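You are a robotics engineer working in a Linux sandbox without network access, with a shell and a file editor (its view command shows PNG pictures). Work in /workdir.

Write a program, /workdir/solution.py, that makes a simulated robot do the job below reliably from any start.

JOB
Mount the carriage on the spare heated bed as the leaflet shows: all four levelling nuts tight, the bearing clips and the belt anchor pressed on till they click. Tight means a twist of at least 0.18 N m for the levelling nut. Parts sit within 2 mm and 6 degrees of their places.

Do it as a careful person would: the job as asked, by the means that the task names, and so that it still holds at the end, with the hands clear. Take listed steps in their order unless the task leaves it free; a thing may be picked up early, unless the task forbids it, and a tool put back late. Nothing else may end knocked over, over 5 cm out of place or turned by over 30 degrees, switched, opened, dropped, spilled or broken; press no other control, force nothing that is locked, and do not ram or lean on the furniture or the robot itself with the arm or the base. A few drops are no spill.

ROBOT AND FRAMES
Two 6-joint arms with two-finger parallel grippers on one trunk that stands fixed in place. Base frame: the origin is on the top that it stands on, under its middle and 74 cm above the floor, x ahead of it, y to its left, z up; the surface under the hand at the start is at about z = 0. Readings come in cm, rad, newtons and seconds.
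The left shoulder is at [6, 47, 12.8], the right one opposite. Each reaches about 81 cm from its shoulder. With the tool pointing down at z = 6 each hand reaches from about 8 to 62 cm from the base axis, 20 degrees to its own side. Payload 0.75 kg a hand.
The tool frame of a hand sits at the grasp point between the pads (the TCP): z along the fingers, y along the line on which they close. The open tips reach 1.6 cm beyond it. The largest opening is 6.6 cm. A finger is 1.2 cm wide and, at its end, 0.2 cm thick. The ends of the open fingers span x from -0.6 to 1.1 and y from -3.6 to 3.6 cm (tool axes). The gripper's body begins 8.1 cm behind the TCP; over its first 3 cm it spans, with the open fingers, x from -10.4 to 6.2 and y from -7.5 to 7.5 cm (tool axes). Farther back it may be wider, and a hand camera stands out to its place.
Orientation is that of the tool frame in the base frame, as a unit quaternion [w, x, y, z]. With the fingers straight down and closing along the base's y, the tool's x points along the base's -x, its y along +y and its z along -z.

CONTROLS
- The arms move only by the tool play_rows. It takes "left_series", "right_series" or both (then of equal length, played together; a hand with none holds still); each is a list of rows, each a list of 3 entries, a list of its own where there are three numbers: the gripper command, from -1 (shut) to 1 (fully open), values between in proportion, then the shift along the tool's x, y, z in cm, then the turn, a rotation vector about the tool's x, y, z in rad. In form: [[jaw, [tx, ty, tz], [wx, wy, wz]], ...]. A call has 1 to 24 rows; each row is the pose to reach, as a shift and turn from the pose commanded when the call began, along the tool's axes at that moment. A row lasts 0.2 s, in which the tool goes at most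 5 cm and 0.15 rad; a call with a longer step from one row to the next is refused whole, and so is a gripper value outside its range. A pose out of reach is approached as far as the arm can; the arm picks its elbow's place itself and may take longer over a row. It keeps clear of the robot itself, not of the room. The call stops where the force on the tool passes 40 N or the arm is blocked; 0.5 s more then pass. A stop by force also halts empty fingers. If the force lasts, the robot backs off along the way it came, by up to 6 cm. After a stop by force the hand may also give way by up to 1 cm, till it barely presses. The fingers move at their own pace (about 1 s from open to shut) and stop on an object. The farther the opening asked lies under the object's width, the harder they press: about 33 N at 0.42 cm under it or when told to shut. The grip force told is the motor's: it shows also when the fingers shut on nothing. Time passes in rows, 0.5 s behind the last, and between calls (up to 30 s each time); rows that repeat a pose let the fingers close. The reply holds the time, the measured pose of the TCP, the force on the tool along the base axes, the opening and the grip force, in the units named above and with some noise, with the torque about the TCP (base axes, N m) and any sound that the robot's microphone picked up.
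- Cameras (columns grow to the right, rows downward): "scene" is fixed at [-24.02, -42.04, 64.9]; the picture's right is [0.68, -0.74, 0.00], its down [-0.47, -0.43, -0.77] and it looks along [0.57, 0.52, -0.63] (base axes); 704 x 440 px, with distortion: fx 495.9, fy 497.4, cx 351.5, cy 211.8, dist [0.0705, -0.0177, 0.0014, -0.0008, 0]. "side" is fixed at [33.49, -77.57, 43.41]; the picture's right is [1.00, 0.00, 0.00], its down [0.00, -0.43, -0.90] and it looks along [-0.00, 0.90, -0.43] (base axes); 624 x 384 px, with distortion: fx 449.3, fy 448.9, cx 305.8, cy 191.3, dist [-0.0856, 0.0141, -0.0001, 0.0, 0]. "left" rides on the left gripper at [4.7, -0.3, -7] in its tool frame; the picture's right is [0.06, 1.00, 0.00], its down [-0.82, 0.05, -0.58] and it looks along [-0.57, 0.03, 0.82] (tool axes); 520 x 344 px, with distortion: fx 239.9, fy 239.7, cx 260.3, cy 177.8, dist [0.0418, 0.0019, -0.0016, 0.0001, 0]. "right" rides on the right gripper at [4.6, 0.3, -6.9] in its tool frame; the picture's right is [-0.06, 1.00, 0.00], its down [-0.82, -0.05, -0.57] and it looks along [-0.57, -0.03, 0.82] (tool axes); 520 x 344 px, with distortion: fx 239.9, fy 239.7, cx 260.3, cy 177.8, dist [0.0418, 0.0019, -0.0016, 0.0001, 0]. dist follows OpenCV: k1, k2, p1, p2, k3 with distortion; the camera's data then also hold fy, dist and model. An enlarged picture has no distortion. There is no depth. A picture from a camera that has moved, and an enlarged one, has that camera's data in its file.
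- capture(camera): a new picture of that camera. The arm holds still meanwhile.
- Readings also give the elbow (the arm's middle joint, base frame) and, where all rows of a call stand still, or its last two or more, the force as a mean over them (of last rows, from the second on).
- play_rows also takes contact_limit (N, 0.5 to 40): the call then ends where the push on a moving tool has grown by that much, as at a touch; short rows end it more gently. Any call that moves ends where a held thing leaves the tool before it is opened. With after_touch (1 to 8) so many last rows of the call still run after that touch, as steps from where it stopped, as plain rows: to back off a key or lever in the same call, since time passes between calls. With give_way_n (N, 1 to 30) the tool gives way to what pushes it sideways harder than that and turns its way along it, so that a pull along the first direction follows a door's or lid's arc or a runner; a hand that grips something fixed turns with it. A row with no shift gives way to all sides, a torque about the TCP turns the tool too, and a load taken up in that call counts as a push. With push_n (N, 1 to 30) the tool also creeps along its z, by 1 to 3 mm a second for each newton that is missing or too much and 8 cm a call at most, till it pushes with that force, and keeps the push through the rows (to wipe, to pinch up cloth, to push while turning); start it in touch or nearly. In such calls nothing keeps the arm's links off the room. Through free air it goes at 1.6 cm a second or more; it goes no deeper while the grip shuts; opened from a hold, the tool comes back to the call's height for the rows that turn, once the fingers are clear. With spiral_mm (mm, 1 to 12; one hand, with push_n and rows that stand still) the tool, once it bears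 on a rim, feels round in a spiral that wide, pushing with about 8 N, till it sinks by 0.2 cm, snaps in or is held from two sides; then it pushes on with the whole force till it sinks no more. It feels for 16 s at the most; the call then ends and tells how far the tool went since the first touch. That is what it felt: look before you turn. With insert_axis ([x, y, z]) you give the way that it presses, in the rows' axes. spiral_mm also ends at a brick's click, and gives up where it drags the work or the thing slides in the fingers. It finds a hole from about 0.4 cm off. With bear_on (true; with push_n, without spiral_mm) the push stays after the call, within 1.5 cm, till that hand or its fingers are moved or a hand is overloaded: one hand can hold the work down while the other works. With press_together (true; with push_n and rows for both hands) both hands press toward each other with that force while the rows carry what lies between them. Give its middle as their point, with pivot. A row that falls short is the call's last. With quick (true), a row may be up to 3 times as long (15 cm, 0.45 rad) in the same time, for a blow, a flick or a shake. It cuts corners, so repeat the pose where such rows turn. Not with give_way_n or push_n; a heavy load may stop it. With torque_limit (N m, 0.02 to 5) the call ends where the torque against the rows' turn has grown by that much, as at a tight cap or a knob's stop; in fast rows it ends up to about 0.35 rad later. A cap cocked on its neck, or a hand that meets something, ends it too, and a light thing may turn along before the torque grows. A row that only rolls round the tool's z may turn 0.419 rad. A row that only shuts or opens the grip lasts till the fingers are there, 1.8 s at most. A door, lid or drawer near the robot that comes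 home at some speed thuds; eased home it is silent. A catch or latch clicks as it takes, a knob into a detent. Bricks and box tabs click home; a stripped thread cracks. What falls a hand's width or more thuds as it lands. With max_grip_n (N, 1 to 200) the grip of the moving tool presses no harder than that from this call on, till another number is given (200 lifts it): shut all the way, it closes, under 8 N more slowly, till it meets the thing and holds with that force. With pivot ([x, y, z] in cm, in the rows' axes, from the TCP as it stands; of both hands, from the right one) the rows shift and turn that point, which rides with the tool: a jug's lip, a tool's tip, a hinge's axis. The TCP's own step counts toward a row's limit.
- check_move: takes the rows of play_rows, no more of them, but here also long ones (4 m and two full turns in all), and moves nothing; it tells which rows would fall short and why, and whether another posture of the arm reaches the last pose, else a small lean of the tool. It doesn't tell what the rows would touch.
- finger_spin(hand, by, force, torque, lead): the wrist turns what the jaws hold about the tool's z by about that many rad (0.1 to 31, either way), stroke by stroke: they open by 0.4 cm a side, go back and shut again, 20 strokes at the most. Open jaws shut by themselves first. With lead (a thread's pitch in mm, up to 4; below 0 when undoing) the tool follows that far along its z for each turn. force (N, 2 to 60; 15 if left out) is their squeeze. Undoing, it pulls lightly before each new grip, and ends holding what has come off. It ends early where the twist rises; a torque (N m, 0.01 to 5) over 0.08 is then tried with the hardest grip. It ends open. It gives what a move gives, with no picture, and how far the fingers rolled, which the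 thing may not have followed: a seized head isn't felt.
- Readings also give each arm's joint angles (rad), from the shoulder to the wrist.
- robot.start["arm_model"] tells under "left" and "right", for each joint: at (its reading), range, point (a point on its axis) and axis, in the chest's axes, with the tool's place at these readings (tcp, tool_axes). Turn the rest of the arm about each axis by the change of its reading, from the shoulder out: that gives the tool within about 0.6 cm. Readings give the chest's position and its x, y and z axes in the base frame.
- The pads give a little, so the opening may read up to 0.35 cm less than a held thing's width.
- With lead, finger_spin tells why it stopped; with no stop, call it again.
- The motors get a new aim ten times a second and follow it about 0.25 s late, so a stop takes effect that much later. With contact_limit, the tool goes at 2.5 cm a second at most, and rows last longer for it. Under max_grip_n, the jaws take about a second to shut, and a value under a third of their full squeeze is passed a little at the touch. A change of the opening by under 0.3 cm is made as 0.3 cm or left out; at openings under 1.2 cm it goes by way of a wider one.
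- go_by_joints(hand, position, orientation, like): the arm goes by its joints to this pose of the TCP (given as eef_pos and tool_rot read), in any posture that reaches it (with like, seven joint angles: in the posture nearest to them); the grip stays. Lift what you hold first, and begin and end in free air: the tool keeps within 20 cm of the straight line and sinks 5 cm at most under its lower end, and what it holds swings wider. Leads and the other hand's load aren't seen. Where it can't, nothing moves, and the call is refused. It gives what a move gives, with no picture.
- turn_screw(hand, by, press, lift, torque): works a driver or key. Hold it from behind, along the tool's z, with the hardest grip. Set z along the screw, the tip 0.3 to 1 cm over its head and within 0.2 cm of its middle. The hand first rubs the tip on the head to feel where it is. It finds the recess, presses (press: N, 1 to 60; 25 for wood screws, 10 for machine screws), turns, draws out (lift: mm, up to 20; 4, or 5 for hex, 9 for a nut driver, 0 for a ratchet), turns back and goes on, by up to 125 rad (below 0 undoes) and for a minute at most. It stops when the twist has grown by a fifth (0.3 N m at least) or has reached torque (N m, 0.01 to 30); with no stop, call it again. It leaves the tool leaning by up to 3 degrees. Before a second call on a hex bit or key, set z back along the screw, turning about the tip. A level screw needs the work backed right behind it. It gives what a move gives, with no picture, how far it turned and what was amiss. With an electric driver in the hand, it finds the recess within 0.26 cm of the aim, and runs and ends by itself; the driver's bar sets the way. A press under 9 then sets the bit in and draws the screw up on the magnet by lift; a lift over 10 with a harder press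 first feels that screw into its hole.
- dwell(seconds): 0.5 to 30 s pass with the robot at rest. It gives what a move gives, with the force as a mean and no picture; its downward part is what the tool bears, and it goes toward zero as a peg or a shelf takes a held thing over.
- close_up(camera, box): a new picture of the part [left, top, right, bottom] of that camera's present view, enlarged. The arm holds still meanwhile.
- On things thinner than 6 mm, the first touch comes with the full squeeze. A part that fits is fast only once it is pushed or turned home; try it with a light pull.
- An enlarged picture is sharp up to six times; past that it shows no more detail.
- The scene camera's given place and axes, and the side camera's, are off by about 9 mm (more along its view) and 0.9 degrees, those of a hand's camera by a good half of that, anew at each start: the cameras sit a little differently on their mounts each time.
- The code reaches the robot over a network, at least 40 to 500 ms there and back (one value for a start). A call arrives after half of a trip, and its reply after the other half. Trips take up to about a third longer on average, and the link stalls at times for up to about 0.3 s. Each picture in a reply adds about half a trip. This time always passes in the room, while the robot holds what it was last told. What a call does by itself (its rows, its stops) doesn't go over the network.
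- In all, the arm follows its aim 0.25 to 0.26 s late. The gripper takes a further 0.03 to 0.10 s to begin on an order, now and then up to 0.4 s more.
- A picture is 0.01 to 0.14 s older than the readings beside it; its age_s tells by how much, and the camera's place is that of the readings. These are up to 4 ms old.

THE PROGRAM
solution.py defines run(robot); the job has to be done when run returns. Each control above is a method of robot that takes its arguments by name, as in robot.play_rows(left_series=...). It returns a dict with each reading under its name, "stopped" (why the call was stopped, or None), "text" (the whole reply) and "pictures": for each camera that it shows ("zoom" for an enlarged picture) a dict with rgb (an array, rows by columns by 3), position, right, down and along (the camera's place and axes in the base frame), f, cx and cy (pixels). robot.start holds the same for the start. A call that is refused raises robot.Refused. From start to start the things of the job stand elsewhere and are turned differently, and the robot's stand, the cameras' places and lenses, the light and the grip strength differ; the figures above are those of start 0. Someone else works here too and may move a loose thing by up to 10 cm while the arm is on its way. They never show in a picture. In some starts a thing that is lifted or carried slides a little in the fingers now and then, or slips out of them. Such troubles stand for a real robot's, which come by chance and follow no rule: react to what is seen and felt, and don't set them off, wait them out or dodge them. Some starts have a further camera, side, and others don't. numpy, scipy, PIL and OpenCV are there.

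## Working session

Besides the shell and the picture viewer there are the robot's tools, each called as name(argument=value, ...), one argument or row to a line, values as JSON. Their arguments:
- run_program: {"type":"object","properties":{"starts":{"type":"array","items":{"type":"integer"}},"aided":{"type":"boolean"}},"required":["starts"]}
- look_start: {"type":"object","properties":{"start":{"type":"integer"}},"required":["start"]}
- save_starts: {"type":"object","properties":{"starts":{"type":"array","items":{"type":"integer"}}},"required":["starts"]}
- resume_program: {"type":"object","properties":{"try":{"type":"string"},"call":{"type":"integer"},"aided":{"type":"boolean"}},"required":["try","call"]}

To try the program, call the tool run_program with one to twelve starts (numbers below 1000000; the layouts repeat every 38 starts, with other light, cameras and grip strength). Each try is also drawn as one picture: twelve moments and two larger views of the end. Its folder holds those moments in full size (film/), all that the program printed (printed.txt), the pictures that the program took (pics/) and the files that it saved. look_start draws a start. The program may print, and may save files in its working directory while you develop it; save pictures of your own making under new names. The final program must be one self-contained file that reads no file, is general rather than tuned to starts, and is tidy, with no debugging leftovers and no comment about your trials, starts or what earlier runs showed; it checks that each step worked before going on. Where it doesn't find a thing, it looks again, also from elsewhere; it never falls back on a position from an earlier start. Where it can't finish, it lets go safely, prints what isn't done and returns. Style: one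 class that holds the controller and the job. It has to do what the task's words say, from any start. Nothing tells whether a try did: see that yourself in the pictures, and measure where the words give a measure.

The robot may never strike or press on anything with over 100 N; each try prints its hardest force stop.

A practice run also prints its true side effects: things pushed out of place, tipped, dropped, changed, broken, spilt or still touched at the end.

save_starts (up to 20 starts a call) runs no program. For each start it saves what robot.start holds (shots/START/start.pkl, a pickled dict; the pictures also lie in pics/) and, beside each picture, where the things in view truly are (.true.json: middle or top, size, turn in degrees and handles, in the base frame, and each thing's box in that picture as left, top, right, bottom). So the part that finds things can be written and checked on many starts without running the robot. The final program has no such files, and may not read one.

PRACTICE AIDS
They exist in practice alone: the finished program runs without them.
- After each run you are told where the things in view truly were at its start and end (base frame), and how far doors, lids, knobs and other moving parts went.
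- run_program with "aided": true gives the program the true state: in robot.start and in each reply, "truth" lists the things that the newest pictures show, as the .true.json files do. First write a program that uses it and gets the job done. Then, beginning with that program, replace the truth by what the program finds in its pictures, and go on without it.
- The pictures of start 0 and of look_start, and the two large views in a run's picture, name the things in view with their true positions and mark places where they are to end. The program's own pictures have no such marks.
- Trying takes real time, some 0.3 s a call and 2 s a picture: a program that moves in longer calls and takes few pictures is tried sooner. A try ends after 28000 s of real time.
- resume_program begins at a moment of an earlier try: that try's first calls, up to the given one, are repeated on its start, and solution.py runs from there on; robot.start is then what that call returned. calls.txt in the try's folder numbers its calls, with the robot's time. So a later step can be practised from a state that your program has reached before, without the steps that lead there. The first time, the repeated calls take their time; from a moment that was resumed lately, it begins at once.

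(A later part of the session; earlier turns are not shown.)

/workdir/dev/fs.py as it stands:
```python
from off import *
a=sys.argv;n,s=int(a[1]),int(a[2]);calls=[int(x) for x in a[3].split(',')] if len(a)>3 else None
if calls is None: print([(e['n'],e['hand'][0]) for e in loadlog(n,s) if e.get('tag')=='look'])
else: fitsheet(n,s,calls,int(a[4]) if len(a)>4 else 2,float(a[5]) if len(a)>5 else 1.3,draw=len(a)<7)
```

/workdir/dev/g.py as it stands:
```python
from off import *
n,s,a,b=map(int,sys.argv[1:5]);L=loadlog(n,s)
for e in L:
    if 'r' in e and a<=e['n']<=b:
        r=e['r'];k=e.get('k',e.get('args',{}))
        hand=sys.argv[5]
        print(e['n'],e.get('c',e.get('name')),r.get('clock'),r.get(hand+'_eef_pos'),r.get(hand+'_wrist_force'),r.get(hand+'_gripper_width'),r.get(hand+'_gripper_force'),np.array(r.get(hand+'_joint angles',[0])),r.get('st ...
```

View /workdir/v/a.png

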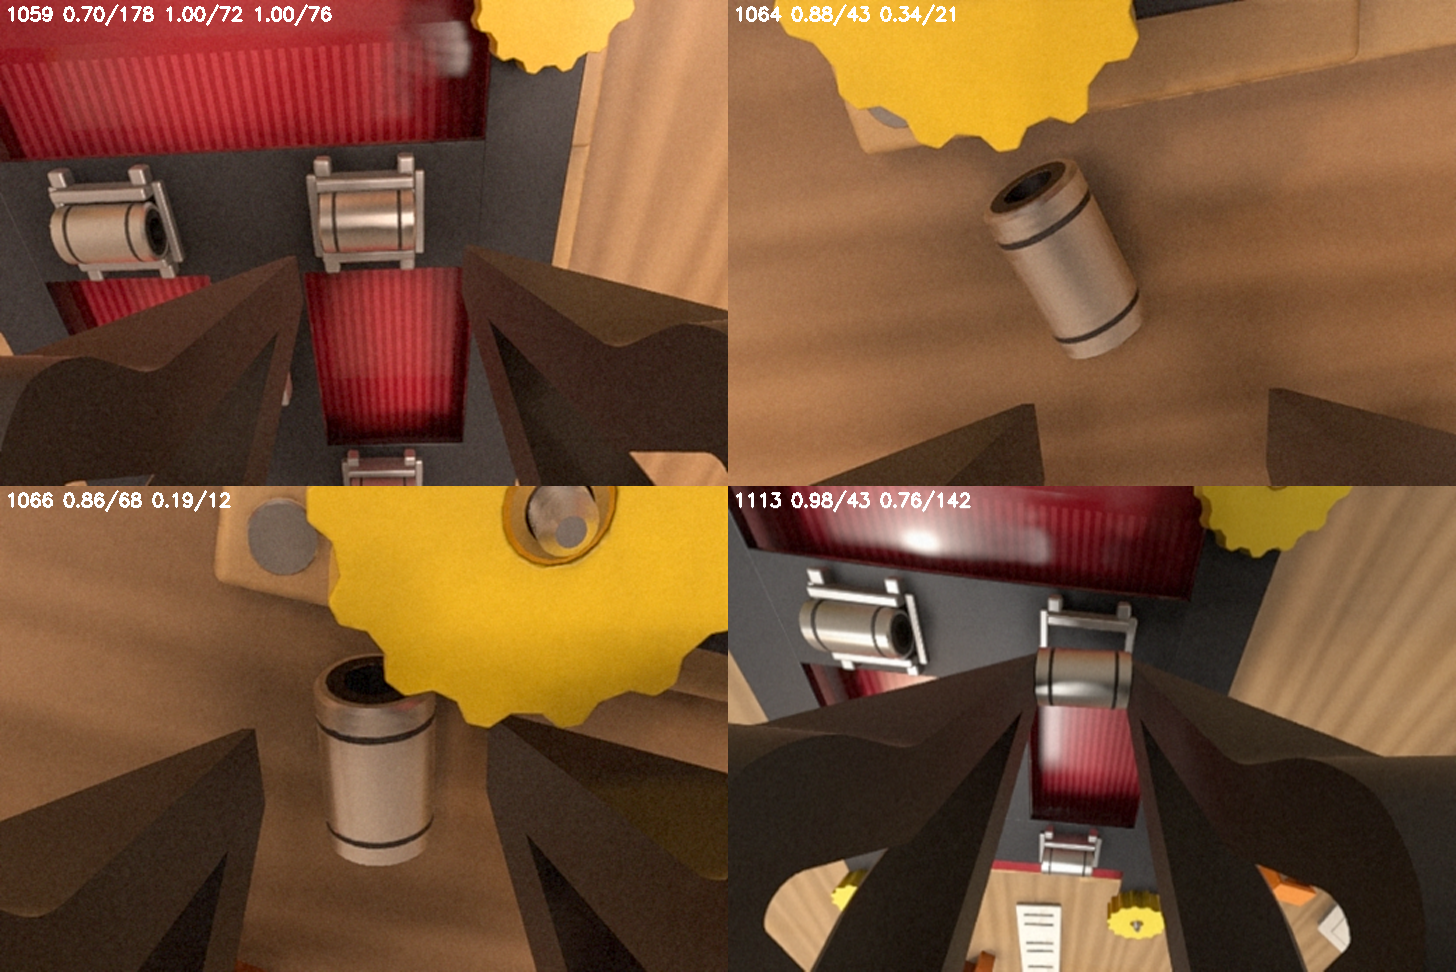

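```bash
cd /workdir/dev; for x in "54 118 130 left" "54 118 130 right" "61 136 147 right" "94 153 164 right"; do set -- $x; echo "## $x"; awk -F'[][]' -v a=$2 -v b=$3 '$2+0>=a && $2+0<=b' ../runs/042_start$1/dev.txt | cut -c1-220; python g.py 42 $1 $2 $3 $4 | cut -c1-220; done
```

```text
## 54 118 130 left
[119 240s]   trim [ 0.   -0.02 -0.02]
[121 242s]   feel 0.20 0.00 [17.17 12.62] [-2.1, 2.6, 1.4]
[122 243s]   feel 0.07 0.02 [17.16 12.65] [0.7, 2.3, 0.5]
[123 245s]   feel -0.13 0.00 [17.16 12.73] [-1.7, 3.5, 0.5]
[125 247s] NOTE play_rows {'stopped': 'stopped in row 1 (left hand): the force on the tool passed its limit at 40 N (the readings are from after the stop); the commanded pose is now the measured one'}
[126 248s] picked spacer [17.14 12.64  0.01] [ 0.24 -0.03  2.14] 1.26 left (0, 0) [0. 0. 0.] [ 0.02  0.06 -0.06]
118 play_rows 238.2 [17.08, 12.22, 2.79] [0.8, -1.7, 2.8] 2.91 0.0 [ 1.26  0.21  0.    2.01 -0.01  0.9   0.04] None None
119 play_rows 239.5 [17.07, 12.24, 2.76] [-1.1, 0.1, -0.9] 2.91 0.0 [ 1.26  0.21  0.    2.01 -0.01  0.9   0.04] None None
120 play_rows 241.1 [17.07, 12.3, 2.53] [0.0, 1.0, 1.7] 2.91 0.0 [ 1.26  0.22  0.    2.01 -0.01  0.9   0.04] None None
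121 play_rows 242.3 [17.05, 12.35, 2.34] [-2.1, 2.6, 1.4] 2.91 0.0 [ 1.26  0.22  0.    2.01 -0.01  0.9   0.04] None None
122 play_rows 243.4 [17.04, 12.38, 2.21] [0.7, 2.3, 0.5] 2.91 0.1 [ 1.26  0.23  0.    2.01 -0.01  0.9   0.04] None None
123 play_rows 244.6 [17.04, 12.45, 2.01] [-1.7, 3.5, 0.5] 2.91 0.0 [ 1.26  0.23  0.    2.01 -0.01  0.9   0.04] None None
124 play_rows 246.0 [17.03, 12.47, 2.01] [-1.4, 2.2, -0.5] 2.91 0.0 [ 1.26  0.23  0.    2.   -0.01  0.9   0.04] None None
125 play_rows 247.2 [17.03, 12.42, 2.18] [0.5, -0.9, 0.9] 1.26 33.1 [ 1.26  0.23  0.    2.   -0.01  0.9   0.04] stopped in row 1 (left hand): the force on the tool passed its limit at 40 N (the readings are from after th
126 go_by_joints 248.2 [17.02, 12.42, 2.18] [-0.9, 2.3, -1.0] 1.26 32.9 [ 1.26  0.23  0.    2.   -0.01  0.9   0.04] None None
127 play_rows 250.2 [16.99, 12.36, 5.13] [-0.3, 0.2, -3.8] 1.26 32.3 [ 1.27  0.17  0.    1.97 -0.01  1.    0.04] None None
128 play_rows 251.8 [16.98, 12.38, 9.78] [0.4, 0.5, -3.9] 1.23 32.8 [ 1.27  0.1   0.    1.89 -0.01  1.15  0.04] None None
129 play_rows 254.3 [27.23, 18.0, 9.92] [3.7, -5.7, -0.3] 1.23 33.5 [ 0.94  0.09  0.    1.9  -0.01  1.16 -0.02] None None
130 play_rows 255.7 [27.48, 18.03, 8.9] [-0.4, -1.1, 2.7] 1.23 33.4 [ 0.93  0.11  0.    1.92  0.    1.12 -0.03] None None
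## 54 118 130 right
[119 240s]   trim [ 0.   -0.02 -0.02]
[121 242s]   feel 0.20 0.00 [17.17 12.62] [-2.1, 2.6, 1.4]
[122 243s]   feel 0.07 0.02 [17.16 12.65] [0.7, 2.3, 0.5]
[123 245s]   feel -0.13 0.00 [17.16 12.73] [-1.7, 3.5, 0.5]
[125 247s] NOTE play_rows {'stopped': 'stopped in row 1 (left hand): the force on the tool passed its limit at 40 N (the readings are from after the stop); the commanded pose is now the measured one'}
[126 248s] picked spacer [17.14 12.64  0.01] [ 0.24 -0.03  2.14] 1.26 left (0, 0) [0. 0. 0.] [ 0.02  0.06 -0.06]
118 play_rows 238.2 [32.79, -46.97, 19.9] [2.1, 0.1, -0.6] 2.4 0.1 [-0.03 -0.26  0.    1.95  0.04  1.51  0.01] None None
119 play_rows 239.5 [32.78, -46.97, 19.9] [2.8, 0.2, 0.1] 2.4 0.0 [-0.03 -0.26  0.    1.95  0.04  1.51  0.01] None None
120 play_rows 241.1 [32.78, -46.98, 19.9] [3.6, 0.2, 0.0] 2.4 0.1 [-0.03 -0.26  0.    1.95  0.04  1.51  0.01] None None
121 play_rows 242.3 [32.77, -46.98, 19.9] [2.0, 1.0, 0.2] 2.4 0.0 [-0.03 -0.26  0.    1.95  0.04  1.51  0.01] None None
122 play_rows 243.4 [32.77, -46.98, 19.91] [2.3, -0.6, -0.5] 2.4 0.1 [-0.03 -0.26  0.    1.95  0.04  1.51  0.01] None None
123 play_rows 244.6 [32.76, -46.98, 19.91] [1.0, -0.8, 0.2] 2.4 0.0 [-0.03 -0.26  0.    1.95  0.04  1.51  0.01] None None
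124 play_rows 246.0 [32.76, -46.99, 19.92] [2.1, -0.2, -0.2] 2.4 0.1 [-0.03 -0.26  0.    1.95  0.04  1.51  0.01] None None
125 play_rows 247.2 [32.73, -46.96, 19.93] [-1.5, -0.6, -1.7] 2.4 0.2 [-0.03 -0.26  0.    1.95  0.04  1.51  0.01] stopped in row 1 (left hand): the force on the tool passed its limit at 40 N (the readings are from after 
126 go_by_joints 248.2 [32.74, -46.96, 19.94] [-2.3, 0.0, -1.6] 2.4 0.0 [-0.03 -0.26  0.    1.95  0.04  1.51  0.01] None None
127 play_rows 250.2 [32.75, -46.96, 19.96] [-1.5, 0.2, -1.0] 2.4 0.1 [-0.03 -0.26  0.    1.95  0.04  1.51  0.01] None None
128 play_rows 251.8 [32.75, -46.96, 19.97] [-1.2, -0.7, -1.2] 2.4 0.2 [-0.03 -0.26  0.    1.95  0.04  1.51  0.01] None None
129 play_rows 254.3 [32.76, -46.96, 19.98] [-1.0, -0.1, -0.9] 2.4 0.1 [-0.03 -0.26  0.    1.95  0.04  1.51  0.01] None None
130 play_rows 255.7 [32.76, -46.96, 19.98] [-0.9, 1.1, -0.6] 2.4 0.1 [-0.03 -0.26  0.    1.95  0.04  1.51  0.01] None None
## 61 136 147 right
[138 257s]   trim [-0.1  -0.02 -0.08]
[140 260s]   feel 0.29 0.12 [28.3  23.13] [-1.9, 2.0, 1.8]
[141 261s]   feel -0.04 0.00 [28.26 23.2 ] [-2.5, 1.9, 0.7]
[143 263s] NOTE play_rows {'stopped': 'stopped in row 1 (left hand): the force on the tool passed its limit at 40 N (the readings are from after the stop); the commanded pose is now the measured one'}
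[144 264s] picked spacer [28.18 23.19  0.07] [ 0.4  -0.04  2.22] 1.3 left (0, 0) [ 0.  0. -0.] [ 0.08 -0.07  0.02]
136 close_up None None None None None [0] None None
137 play_rows 255.8 [33.41, -46.59, 19.74] [3.5, 0.8, 0.4] 2.38 0.1 [-0.01 -0.27  0.    1.96  0.03  1.46  0.07] None None
138 play_rows 257.1 [33.4, -46.59, 19.75] [3.6, 0.2, 0.7] 2.38 0.1 [-0.01 -0.27  0.    1.96  0.03  1.46  0.07] None None
139 play_rows 258.6 [33.39, -46.59, 19.75] [3.3, -0.6, 0.6] 2.38 0.0 [-0.01 -0.27  0.    1.96  0.03  1.46  0.07] None None
140 play_rows 259.7 [33.39, -46.59, 19.76] [3.6, -0.3, 0.9] 2.38 0.0 [-0.01 -0.27  0.    1.96  0.03  1.46  0.07] None None
141 play_rows 260.7 [33.38, -46.59, 19.76] [2.2, 0.4, -0.4] 2.38 0.1 [-0.01 -0.27  0.    1.96  0.03  1.46  0.07] None None
142 play_rows 262.0 [33.37, -46.59, 19.77] [2.1, -0.2, 0.2] 2.38 0.0 [-0.01 -0.27  0.    1.96  0.03  1.46  0.07] None None
143 play_rows 263.2 [33.37, -46.57, 19.77] [-1.0, 0.4, -0.3] 2.38 0.1 [-0.01 -0.27  0.    1.96  0.03  1.46  0.07] stopped in row 1 (left hand): the force on the tool passed its limit at 40 N (the readings are from after 
144 go_by_joints 264.1 [33.37, -46.57, 19.78] [-0.9, 0.2, -0.2] 2.38 0.0 [-0.01 -0.27  0.    1.96  0.03  1.46  0.07] None None
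145 play_rows 265.9 [33.37, -46.56, 19.79] [-1.1, -1.0, -1.2] 2.38 0.0 [-0.   -0.27  0.    1.96  0.03  1.46  0.07] None None
146 play_rows 267.4 [33.37, -46.56, 19.79] [-0.7, 0.1, 0.2] 2.38 0.1 [-0.   -0.27  0.    1.96  0.03  1.46  0.07] None None
147 play_rows 269.5 [33.37, -46.55, 19.83] [-0.8, -0.4, -1.0] 2.38 0.0 [-0.   -0.27  0.    1.96  0.03  1.46  0.07] None None
## 94 153 164 right
[154 290s]   trim [ 0.03  0.06 -0.08]
[156 293s]   feel 0.24 0.13 [15.26  0.21] [0.5, -1.4, 1.4]
[157 294s]   feel 0.08 0.12 [15.26  0.23] [0.6, 2.5, 2.7]
[158 295s]   feel -0.03 0.14 [15.25  0.22] [-0.1, -0.7, 2.8]
[160 297s] NOTE play_rows {'stopped': 'stopped in row 1 (right hand): the force on the tool passed its limit at 40 N (the readings are from after the stop); the commanded pose is now the measured one'}
[161 298s] picked spacer [15.25  0.33  0.14] [0.17 0.06 2.18] 1.31 right (0, 0) [ 0.  0. -0.] [ 0.02 -0.14 -0.02]
153 play_rows 288.6 [14.74, 0.14, 3.08] [1.1, 1.5, 2.3] 2.9 0.1 [ 1.39  0.56  0.    1.43 -0.01  1.18  0.02] None None
154 play_rows 290.0 [14.73, 0.15, 3.03] [0.5, 3.3, -0.2] 2.9 0.0 [ 1.39  0.56  0.    1.43 -0.01  1.17  0.02] None None
155 play_rows 291.5 [14.75, -0.01, 2.66] [-0.6, -4.9, 1.2] 2.9 0.0 [ 1.39  0.56  0.    1.43 -0.01  1.18  0.02] None None
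156 play_rows 292.6 [14.75, -0.02, 2.64] [0.5, -1.4, 1.4] 2.9 0.0 [ 1.39  0.56  0.    1.43 -0.01  1.18  0.02] None None
157 play_rows 293.7 [14.75, -0.0, 2.48] [0.6, 2.5, 2.7] 2.9 0.0 [ 1.39  0.56  0.    1.44 -0.01  1.17  0.02] None None
158 play_rows 294.9 [14.74, -0.01, 2.37] [-0.1, -0.7, 2.8] 2.9 0.0 [ 1.39  0.57  0.    1.44 -0.01  1.17  0.02] None None
159 play_rows 296.2 [14.75, -0.08, 2.31] [-0.4, -0.5, -1.1] 2.9 0.1 [ 1.39  0.57  0.    1.44 -0.01  1.17  0.02] None None
160 play_rows 297.4 [14.82, -0.02, 2.31] [0.3, 4.4, -0.7] 1.31 33.0 [ 1.39  0.57  0.    1.44 -0.01  1.16  0.03] stopped in row 1 (right hand): the force on the tool passed its limit at 40 N (the readings are from after t
161 go_by_joints 298.3 [14.79, -0.12, 2.31] [0.7, 1.6, -0.2] 1.31 33.1 [ 1.39  0.57  0.    1.44 -0.01  1.17  0.03] None None
162 play_rows 300.2 [14.84, -0.12, 5.03] [0.2, 0.6, -2.8] 1.31 32.7 [ 1.39  0.53  0.    1.4  -0.01  1.24  0.03] None None
163 play_rows 301.8 [14.88, -0.24, 9.76] [-0.4, 0.9, -4.0] 1.31 33.1 [ 1.39  0.48  0.    1.32 -0.01  1.38  0.02] None None
164 play_rows 304.1 [27.89, -2.71, 10.04] [-2.4, -5.6, -0.7] 1.31 32.9 [ 1.11  0.55  0.    1.21 -0.01  1.43  0.01] None None
```

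```bash
cd /workdir/dev; for x in "53 100 310" "55 1020 1240" "57 1210 1430"; do set -- $x; echo "## $x"; awk -F'[][]' -v a=$2 -v b=$3 '$2+0>=a && $2+0<=b' ../runs/042_start$1/dev.txt | grep 'stop \|picked\|ASIDE\|fitted\|press' | cut -c1-150; done
```

```text
## 53 100 310
[104 207s] stop 3.99 [0. 0.] [-0.83 -0.18 -3.9 ]
[121 229s] stop 3.96 [0. 0.] [-0.84 -0.01 -3.88]
[140 254s] stop 3.99 [-0.02  0.  ] [-0.87 -0.   -3.9 ]
[154 272s] stop 3.97 [-0.02  0.  ] [-0.75  0.06 -3.9 ]
[164 283s] stop 3.99 [-0.04 -0.02] [-0.73 -0.09 -3.93]
[176 297s] stop 4.00 [-0.04 -0.02] [-0.69  0.16 -3.93]
[186 309s] stop 4.01 [-0.06 -0.04] [-0.66  0.03 -3.96]
[198 323s] stop 3.99 [-0.08 -0.04] [-0.55  0.1  -3.95]
[214 344s] stop 3.97 [-0.12  0.02] [-0.58  0.22 -3.92]
[223 354s] stop 3.99 [-0.14 -0.02] [-0.52  0.08 -3.96]
[233 365s] stop 3.98 [-0.16  0.  ] [-0.58  0.2  -3.93]
[242 375s] stop 3.98 [-0.16  0.02] [-0.52  0.18 -3.95]
[254 390s] stop 3.99 [-0.16  0.06] [-0.52  0.29 -3.94]
[266 404s] stop 3.98 [-0.1   0.16] [-0.72  0.48 -3.89]
[269 409s] SET ASIDE spacer
[294 448s] picked spacer [ 41.61 -18.47   0.01] [0.27 0.07 2.2 ] 1.34 right (-10, 0) [0. 0. 0.] [-0.05 -0.14 -0.1 ]
[308 468s] stop 2.80 [0. 0.] [-0.42  0.16 -2.76]
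## 55 1020 1240
[1023 1711s] picked clip [16.58 10.27 -0.03] [0.31 0.05 2.46] 2.78 left (0, 270) [0. 0. 0.] [-0.04 -0.02  0.06]
[1041 1738s] stop 0.46 [0. 0.] [ 0.02 -0.06 -0.46]
[1051 1749s] stop 0.36 [ 0.   -0.04] [-0.03  0.01 -0.36]
[1061 1761s] stop 0.74 [0.   0.08] [ 0.16  0.04 -0.74]
[1069 1769s] stop 0.72 [-0.04  0.08] [ 0.08 -0.07 -0.72]
[1080 1782s] stop 0.70 [ 0.  -0.1] [-0.11  0.01 -0.7 ]
[1091 1795s] stop 0.97 [0.1  0.08] [ 0.14  0.18 -0.96]
[1101 1806s] stop 1.00 [ 0.08 -0.1 ] [-0.1   0.17 -1.  ]
[1111 1817s] stop 0.74 [ 0.06 -0.1 ] [-0.09 -0.04 -0.74]
[1122 1830s] stop 0.95 [ 0.06 -0.1 ] [-0.    0.2  -0.95]
[1131 1840s] stop 1.02 [ 0.06 -0.1 ] [-0.06  0.12 -1.02]
[1145 1857s] stop 0.74 [-0.14 -0.1 ] [-0.15 -0.04 -0.74]
[1157 1871s] stop 0.63 [-0.14  0.1 ] [ 0.15 -0.08 -0.62]
[1166 1881s] stop 0.74 [-0.14 -0.1 ] [-0.11 -0.1  -0.75]
[1177 1894s] stop 0.96 [ 0.04 -0.1 ] [-0.02  0.18 -0.96]
[1180 1898s] SET ASIDE clip
[1206 1937s] picked clip [15.82 -1.98  0.04] [ 0.21 -0.03  2.51] 2.78 left (0, 270) [0. 0. 0.] [0.03 0.1  0.11]
[1222 1960s] stop 0.47 [0. 0.] [ 0.03  0.07 -0.47]
[1231 1969s] stop 0.14 [ 0.   -0.04] [-0.07 -0.07 -0.14]
[1232 1971s] press 10 [33.29  8.    3.37] [3.7, -4.5, 16.4] 0
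[1233 1972s] press 16 [33.29  8.    3.37] [4.0, -6.1, 19.8] 0
[1234 1974s] press 22 [33.29  7.98  3.29] [5.8, -7.7, 23.5] 1
[1238 1980s] == fitted clip
## 57 1210 1430
[1214 1950s] stop 0.86 [0. 0.] [ 0.02  0.1  -0.86]
[1225 1962s] stop 0.52 [0. 0.] [ 0.02 -0.05 -0.52]
[1237 1976s] stop 0.99 [ 0.   -0.04] [ 0.09  0.12 -0.98]
[1251 1993s] stop 0.36 [ 0.   -0.04] [-0.06 -0.04 -0.36]
[1261 2005s] stop 0.74 [0.   0.08] [ 0.1   0.   -0.74]
[1271 2016s] stop 0.73 [-0.08  0.08] [ 0.06 -0.09 -0.73]
[1282 2029s] stop 0.69 [ 0.02 -0.12] [-0.16  0.05 -0.69]
[1293 2041s] stop 0.71 [0.04 0.08] [ 0.13  0.03 -0.71]
[1302 2051s] stop 0.73 [-0.06  0.08] [ 0.12 -0.05 -0.73]
[1312 2062s] stop 0.70 [-0.16  0.08] [ 0.1  -0.09 -0.7 ]
[1326 2079s] stop 0.94 [0.18 0.06] [ 0.18  0.23 -0.93]
[1342 2099s] stop 1.00 [ 0.04 -0.02] [ 0.07  0.12 -1.  ]
[1351 2108s] stop 0.93 [-0.18  0.08] [ 0.13 -0.22 -0.93]
[1367 2129s] stop 0.69 [-0.02 -0.1 ] [-0.12  0.01 -0.69]
[1370 2134s] SET ASIDE clip
[1396 2173s] picked clip [18.21 -0.07 -0.05] [ 0.28 -0.07  2.26] 2.76 left (0, 270) [0. 0. 0.] [ 0.05  0.06 -0.14]
[1411 2196s] stop 0.20 [0. 0.] [-0.05 -0.04 -0.2 ]
[1412 2197s] press 10 [38.86  2.42  3.39] [1.6, -3.5, 13.8] 0
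[1413 2199s] press 16 [38.85  2.44  3.39] [6.7, -10.5, 21.3] 0
[1414 2200s] press 22 [38.84  2.46  3.39] [7.5, -11.3, 24.4] 0
[1415 2202s] press 27 [38.84  2.49  3.31] [6.8, -10.3, 26.9] 1
[1419 2208s] == fitted clip
```

```bash
cd /workdir/dev; for x in "53 80 125" "55 1010 1065" "55 1200 1235" "57 1190 1255" "57 1390 1415"; do set -- $x; echo "## $x"; awk -F'[][]' -v a=$2 -v b=$3 '$2+0>=a && $2+0<=b' ../runs/042_start$1/dev.txt | grep -v trim | cut -c1-150; done; python fs.py 42 53 | cut -c1-900
```

```text
## 53 80 125
[82 176s]   feel 0.12 0.05 [ 52.73 -25.4 ] [-1.5, -1.5, 2.0]
[83 178s]   feel -0.03 0.05 [ 52.71 -25.4 ] [-1.5, -1.7, 0.4]
[85 180s] picked spacer [ 52.76 -25.41   0.01] [0.37 0.03 2.29] 1.28 right (-10, 0) [0. 0. 0.] [-0.03 -0.05  0.01]
[90 189s] gauge 0.15 0.75/83 [-0.12  0.01  0.01  0.02 -0.01 -0.13] [0.37 0.   2.29] [8.65 4.8 ]
[93 192s] gauge 0.12 0.80/77 [-0.05  0.01  0.01 -0.02 -0.03 -0.1 ] [0.37 0.   2.29] [8.65 4.8 ]
[94 192s] gauge 0.11 0.89/146 [-0.01  0.02  0.01 -0.02 -0.03 -0.09] [0.37 0.   2.29] [8.65 4.8 ]
[101 204s]   feel 0.85 0.25 [42.57 -1.6 ] [-0.2, -0.1, 8.5]
[102 205s]   feel 0.85 0.50 [42.58 -1.57] [-5.2, -5.6, 6.6]
[103 206s]   feel 0.84 0.74 [42.59 -1.56] [-7.6, -8.8, 7.3]
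[104 207s]   feel 0.84 0.99 [42.61 -1.54] [-0.1, -0.8, 13.2]
[104 207s] stop 3.99 [0. 0.] [-0.83 -0.18 -3.9 ]
[107 210s] gauge 0.15 0.84/83 [-0.04 -0.    0.01 -0.02 -0.02 -0.13] [0.37 0.   2.29] [8.65 4.8 ]
[108 210s] gauge 0.12 0.71/100 [-0.01  0.    0.01 -0.02 -0.02 -0.1 ] [0.37 0.   2.29] [8.65 4.8 ]
[118 226s]   feel 0.82 0.25 [42.45 -1.6 ] [-1.7, -3.1, 7.4]
[119 227s]   feel 0.81 0.49 [42.5  -1.55] [-0.1, -0.2, 11.5]
[120 228s]   feel 0.81 0.74 [42.49 -1.53] [-6.2, -7.8, 8.1]
[121 229s]   feel 0.81 0.99 [42.49 -1.52] [0.7, -0.1, 14.1]
[121 229s] stop 3.96 [0. 0.] [-0.84 -0.01 -3.88]
[124 232s] gauge 0.10 0.83/82 [-0.09 -0.01  0.   -0.02 -0.02 -0.01] [0.37 0.   2.29] [8.65 4.8 ]
[125 232s] gauge 0.10 0.75/119 [-0.03  0.02  0.   -0.02 -0.02  0.  ] [0.37 0.   2.29] [8.65 4.8 ]
## 55 1010 1065
[1019 1706s]   feel 0.21 0.10 [16.51 10.22] [0.2, 0.1, 1.6]
[1020 1708s]   feel 0.00 0.04 [16.51 10.29] [-0.6, 1.8, 0.9]
[1023 1711s] picked clip [16.58 10.27 -0.03] [0.31 0.05 2.46] 2.78 left (0, 270) [0. 0. 0.] [-0.04 -0.02  0.06]
[1029 1723s] gauge 0.75 0.75/202 [0.02 0.1  0.01 0.12 0.09 0.04] [0.3  0.   2.48] [ 0.01 -0.22]
[1032 1726s] gauge 0.72 0.75/167 [ 0.02  0.11 -0.01  0.13  0.02 -0.  ] [0.31 0.   2.45] [-0.18 -0.17]
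[1033 1726s] gauge 0.71 0.67/89 [ 0.    0.11 -0.01  0.13  0.02  0.02] [0.3  0.01 2.44] [ 0.21 -0.01]
[1039 1736s]   feel 0.35 0.00 [33.37  7.94] [-2.1, 2.5, 0.6]
[1040 1737s]   feel 0.28 0.18 [33.36  7.95] [-2.3, 3.1, 5.3]
[1041 1738s]   feel 0.28 0.43 [33.36  7.95] [-3.4, 5.6, 5.0]
[1041 1738s] stop 0.46 [0. 0.] [ 0.02 -0.06 -0.46]
[1044 1741s] gauge 0.68 0.77/168 [ 0.03  0.08  0.    0.16 -0.08 -0.09] [ 0.31 -0.    2.45] [ 0.06 -0.06]
[1045 1741s] gauge 0.71 0.74/98 [-0.    0.09 -0.01  0.18 -0.09 -0.08] [0.3  0.01 2.44] [ 0.16 -0.02]
[1049 1747s]   feel 0.31 0.00 [33.31  7.89] [-1.5, 2.8, 0.2]
[1050 1748s]   feel 0.23 0.17 [33.32  7.88] [1.2, -0.6, 2.9]
[1051 1749s]   feel 0.18 0.37 [33.32  7.87] [-2.8, 3.8, 4.3]
[1051 1749s] stop 0.36 [ 0.   -0.04] [-0.03  0.01 -0.36]
[1054 1752s] gauge 0.66 0.77/164 [ 0.05  0.1   0.01  0.11 -0.06 -0.07] [0.4  0.02 2.42] [0.45 3.17]
[1055 1752s] gauge 0.59 0.73/93 [ 0.02  0.11 -0.01  0.12 -0.07 -0.07] [0.4  0.02 2.42] [0.45 3.17]
[1060 1760s]   feel 0.56 0.23 [33.47  7.87] [-1.6, 3.2, 4.9]
[1061 1761s]   feel 0.56 0.48 [33.47  7.87] [-2.9, 4.5, 5.0]
[1061 1761s] stop 0.74 [0.   0.08] [ 0.16  0.04 -0.74]
[1064 1764s] gauge 0.61 0.77/177 [ 0.03  0.11 -0.01  0.26 -0.28 -0.  ] [0.39 0.02 2.42] [0.52 3.56]
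[1065 1764s] gauge 0.61 0.80/103 [ 0.    0.13 -0.02  0.27 -0.29 -0.01] [0.3  0.01 2.47] [1.08 5.13]
## 55 1200 1235
[1203 1933s]   feel 0.03 0.00 [15.82 -1.84] [-1.1, 5.2, 1.6]
[1206 1937s] picked clip [15.82 -1.98  0.04] [ 0.21 -0.03  2.51] 2.78 left (0, 270) [0. 0. 0.] [0.03 0.1  0.11]
[1212 1948s] gauge 0.71 0.78/202 [ 0.07  0.09 -0.01  0.15  0.07  0.1 ] [ 0.24 -0.    2.56] [-0.05 -0.14]
[1215 1952s] gauge 0.69 0.78/170 [ 0.09  0.06  0.01  0.12 -0.12  0.03] [ 0.25 -0.    2.53] [-0.18  0.04]
[1216 1952s] gauge 0.70 0.68/90 [ 0.08  0.07  0.02  0.13 -0.12  0.05] [0.23 0.01 2.53] [0.32 0.13]
[1220 1958s]   feel 0.46 0.22 [33.43  7.86] [0.1, 1.6, 3.8]
[1221 1959s]   feel 0.30 0.31 [33.41  7.91] [-3.0, 5.4, 3.8]
[1222 1960s]   feel 0.29 0.55 [33.41  7.9 ] [-2.4, 4.6, 7.2]
[1222 1960s] stop 0.47 [0. 0.] [ 0.03  0.07 -0.47]
[1225 1963s] gauge 0.48 0.77/165 [ 0.06  0.09 -0.01  0.13 -0.13  0.07] [0.23 0.01 2.53] [0.32 0.13]
[1226 1963s] gauge 0.69 0.75/100 [ 0.04  0.1  -0.02  0.14 -0.14  0.08] [0.23 0.01 2.53] [0.28 0.11]
[1229 1967s]   feel 0.28 0.00 [33.29  7.97] [-1.6, 2.4, 1.1]
[1230 1968s]   feel 0.21 0.18 [33.26  7.97] [-1.2, 2.6, 2.4]
[1231 1969s]   feel -0.04 0.18 [33.29  7.99] [-1.8, 1.5, 1.4]
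[1231 1969s] stop 0.14 [ 0.   -0.04] [-0.07 -0.07 -0.14]
[1232 1971s] press 10 [33.29  8.    3.37] [3.7, -4.5, 16.4] 0
[1233 1972s] press 16 [33.29  8.    3.37] [4.0, -6.1, 19.8] 0
[1234 1974s] NOTE play_rows {'heard': 'snap'}
[1234 1974s] press 22 [33.29  7.98  3.29] [5.8, -7.7, 23.5] 1
## 57 1190 1255
[1193 1921s]   feel 0.28 0.02 [22.24  2.31] [-0.6, 2.0, 1.7]
[1194 1922s]   feel 0.19 0.08 [22.25  2.31] [-0.5, 1.0, 1.7]
[1195 1923s]   feel 0.05 0.09 [22.28  2.38] [0.3, 0.5, 2.3]
[1196 1924s]   feel -0.11 0.03 [22.24  2.4 ] [-0.5, 0.9, 1.2]
[1199 1928s] picked clip [22.27  2.26 -0.06] [0.19 0.01 2.33] 2.78 left (0, 270) [0. 0. 0.] [-0.02  0.1  -0.07]
[1205 1939s] gauge 0.65 0.80/203 [ 0.09  0.06 -0.01 -0.06 -0.01  0.13] [0.17 0.01 2.37] [-0.25  0.37]
[1208 1942s] gauge 0.69 0.75/160 [-0.02  0.02 -0.18 -0.17  0.06  0.14] [ 0.18 -0.    2.34] [0.05 0.39]
[1209 1942s] gauge 0.68 0.71/106 [-0.02  0.02 -0.17 -0.18  0.08  0.15] [0.16 0.01 2.34] [0.21 0.48]
[1213 1948s]   feel 0.68 0.25 [38.96  2.22] [-5.7, 8.2, 3.4]
[1214 1950s]   feel 0.68 0.50 [38.95  2.23] [-4.3, 5.7, 6.4]
[1214 1950s] stop 0.86 [0. 0.] [ 0.02  0.1  -0.86]
[1217 1953s] gauge 0.60 0.78/162 [-0.01  0.05 -0.04 -0.07  0.13  0.15] [0.16 0.01 2.34] [0.21 0.48]
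[1218 1953s] gauge 0.72 0.78/108 [-0.05  0.07 -0.07 -0.05  0.1   0.14] [0.17 0.01 2.32] [0.51 0.63]
[1223 1960s]   feel 0.34 0.02 [38.92  2.34] [-6.9, 9.6, 0.3]
[1224 1961s]   feel 0.34 0.27 [38.92  2.35] [-2.9, 5.7, 4.4]
[1225 1962s]   feel 0.34 0.52 [38.92  2.35] [-2.6, 4.0, 6.4]
[1225 1962s] stop 0.52 [0. 0.] [ 0.02 -0.05 -0.52]
[1228 1965s] gauge 0.71 0.75/154 [ 0.01  0.09 -0.03 -0.09 -0.06  0.1 ] [0.22 0.01 2.16] [0.68 3.75]
[1229 1965s] gauge 0.61 0.71/102 [-0.02  0.1  -0.05 -0.08 -0.1   0.05] [0.17 0.01 2.14] [1.47 5.22]
[1234 1973s]   feel 0.81 0.26 [38.93  2.2 ] [-2.4, 4.1, 7.3]
[1235 1974s]   feel 0.81 0.51 [38.94  2.2 ] [-5.3, 6.9, 6.6]
[1236 1975s]   feel 0.80 0.76 [38.93  2.2 ] [-1.7, 2.7, 10.3]
[1237 1976s]   feel 0.81 1.01 [38.93  2.21] [0.4, 0.1, 13.1]
[1237 1976s] stop 0.99 [ 0.   -0.04] [ 0.09  0.12 -0.98]
[1240 1979s] gauge 0.65 0.79/172 [ 0.03  0.08 -0.05  0.07 -0.06  0.19] [ 0.17 -0.01  2.14] [1.5  5.55]
[1241 1979s] gauge 0.60 0.78/104 [ 0.02  0.11 -0.07  0.08 -0.08  0.18] [0.15 0.01 2.14] [1.34 5.51]
[1248 1990s]   feel 0.29 0.00 [38.81  2.4 ] [-5.1, 5.8, -0.8]
[1249 1991s]   feel 0.21 0.17 [38.78  2.42] [-1.2, 2.7, 1.0]
[1250 1992s]   feel 0.17 0.38 [38.78  2.42] [0.2, -1.3, 7.6]
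[1251 1993s]   feel 0.18 0.61 [38.8  2.4] [-5.6, 8.9, 4.2]
[1251 1993s] stop 0.36 [ 0.   -0.04] [-0.06 -0.04 -0.36]
[1254 1996s] gauge 0.65 0.77/158 [ 0.03  0.06 -0.06 -0.07 -0.05  0.09] [ 0.15 -0.01  2.15] [1.29 5.79]
[1255 1996s] gauge 0.60 0.56/75 [ 0.02  0.08 -0.06 -0.07 -0.05  0.1 ] [0.17 0.01 2.12] [1.21 5.22]
## 57 1390 1415
[1392 2168s]   feel 0.18 0.00 [18.24 -0.04] [0.0, -1.4, 2.1]
[1393 2169s]   feel -0.18 0.00 [18.23  0.06] [-1.0, 3.3, 0.8]
[1396 2173s] picked clip [18.21 -0.07 -0.05] [ 0.28 -0.07  2.26] 2.76 left (0, 270) [0. 0. 0.] [ 0.05  0.06 -0.14]
[1402 2186s] gauge 0.68 0.82/199 [ 0.06  0.04  0.01  0.06 -0.06  0.19] [0.28 0.01 2.27] [-0.3  -0.31]
[1405 2189s] gauge 0.56 0.77/155 [ 0.03  0.05 -0.04 -0.02  0.05  0.14] [0.28 0.01 2.27] [-0.3  -0.31]
[1406 2189s] gauge 0.68 0.79/101 [ 0.01  0.06 -0.07 -0.    0.02  0.14] [0.27 0.02 2.23] [-0.23  0.1 ]
[1410 2195s]   feel 0.55 0.22 [38.92  2.29] [-2.8, 3.9, -0.3]
[1411 2196s]   feel 0.02 0.00 [38.85  2.39] [-5.3, 8.1, -1.1]
[1411 2196s] stop 0.20 [0. 0.] [-0.05 -0.04 -0.2 ]
[1412 2197s] press 10 [38.86  2.42  3.39] [1.6, -3.5, 13.8] 0
[1413 2199s] press 16 [38.85  2.44  3.39] [6.7, -10.5, 21.3] 0
[1414 2200s] press 22 [38.84  2.46  3.39] [7.5, -11.3, 24.4] 0
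[1415 2202s] NOTE play_rows {'heard': 'snap'}
[1415 2202s] press 27 [38.84  2.49  3.31] [6.8, -10.3, 26.9] 1
[(5, 'l'), (7, 'l'), (8, 'l'), (10, 'l'), (12, 'l'), (14, 'l'), (19, 'l'), (21, 'l'), (23, 'l'), (25, 'l'), (27, 'l'), (29, 'l'), (31, 'l'), (35, 'l'), (37, 'l'), (41, 'l'), (44, 'r'), (45, 'r'), (47, 'r'), (49, 'r'), (51, 'r'), (56, 'r'), (58, 'r'), (60, 'r'), (62, 'r'), (65, 'r'), (67, 'r'), (69, 'r'), (71, 'r'), (73, 'r'), (76, 'r'), (78, 'r'), (90, 'r'), (93, 'r'), (94, 'r'), (107, 'r'), (108, 'r'), (124, 'r'), (125, 'r'), (143, 'r'), (144, 'r'), (157, 'r'), (158, 'r'), (167, 'r'), (168, 'r'), (179, 'r'), (180, 'r'), (189, 'r'), (190, 'r'), (201, 'r'), (202, 'r'), (217, 'r'), (218, 'r'), (226, 'r'), (227, 'r'), (236, 'r'), (237, 'r'), (245, 'r'), (246, 'r'), (257, 'r'), (258, 'r'), (283, 'r'), (285, 'r'), (299, 'r'), (302, 'r'), (303, 'r'), (313, 'r'), (319, 'l'), (321, 'l'), (334, 'l'), (337, 'l'), (338, 'l'), (350, 'l'), (356, 'r'), (358, 'r'), (372, 'r'), (375, 'r'), (376, 'r'), (
```

```bash
cd /workdir/dev; python fs.py 42 53 76,78,93,94 2 1.3; cp ../v/a.png ../v/b.png; python fs.py 42 55 1033,1045,1055,1065 2 1.4
```

```text
(no output)
```

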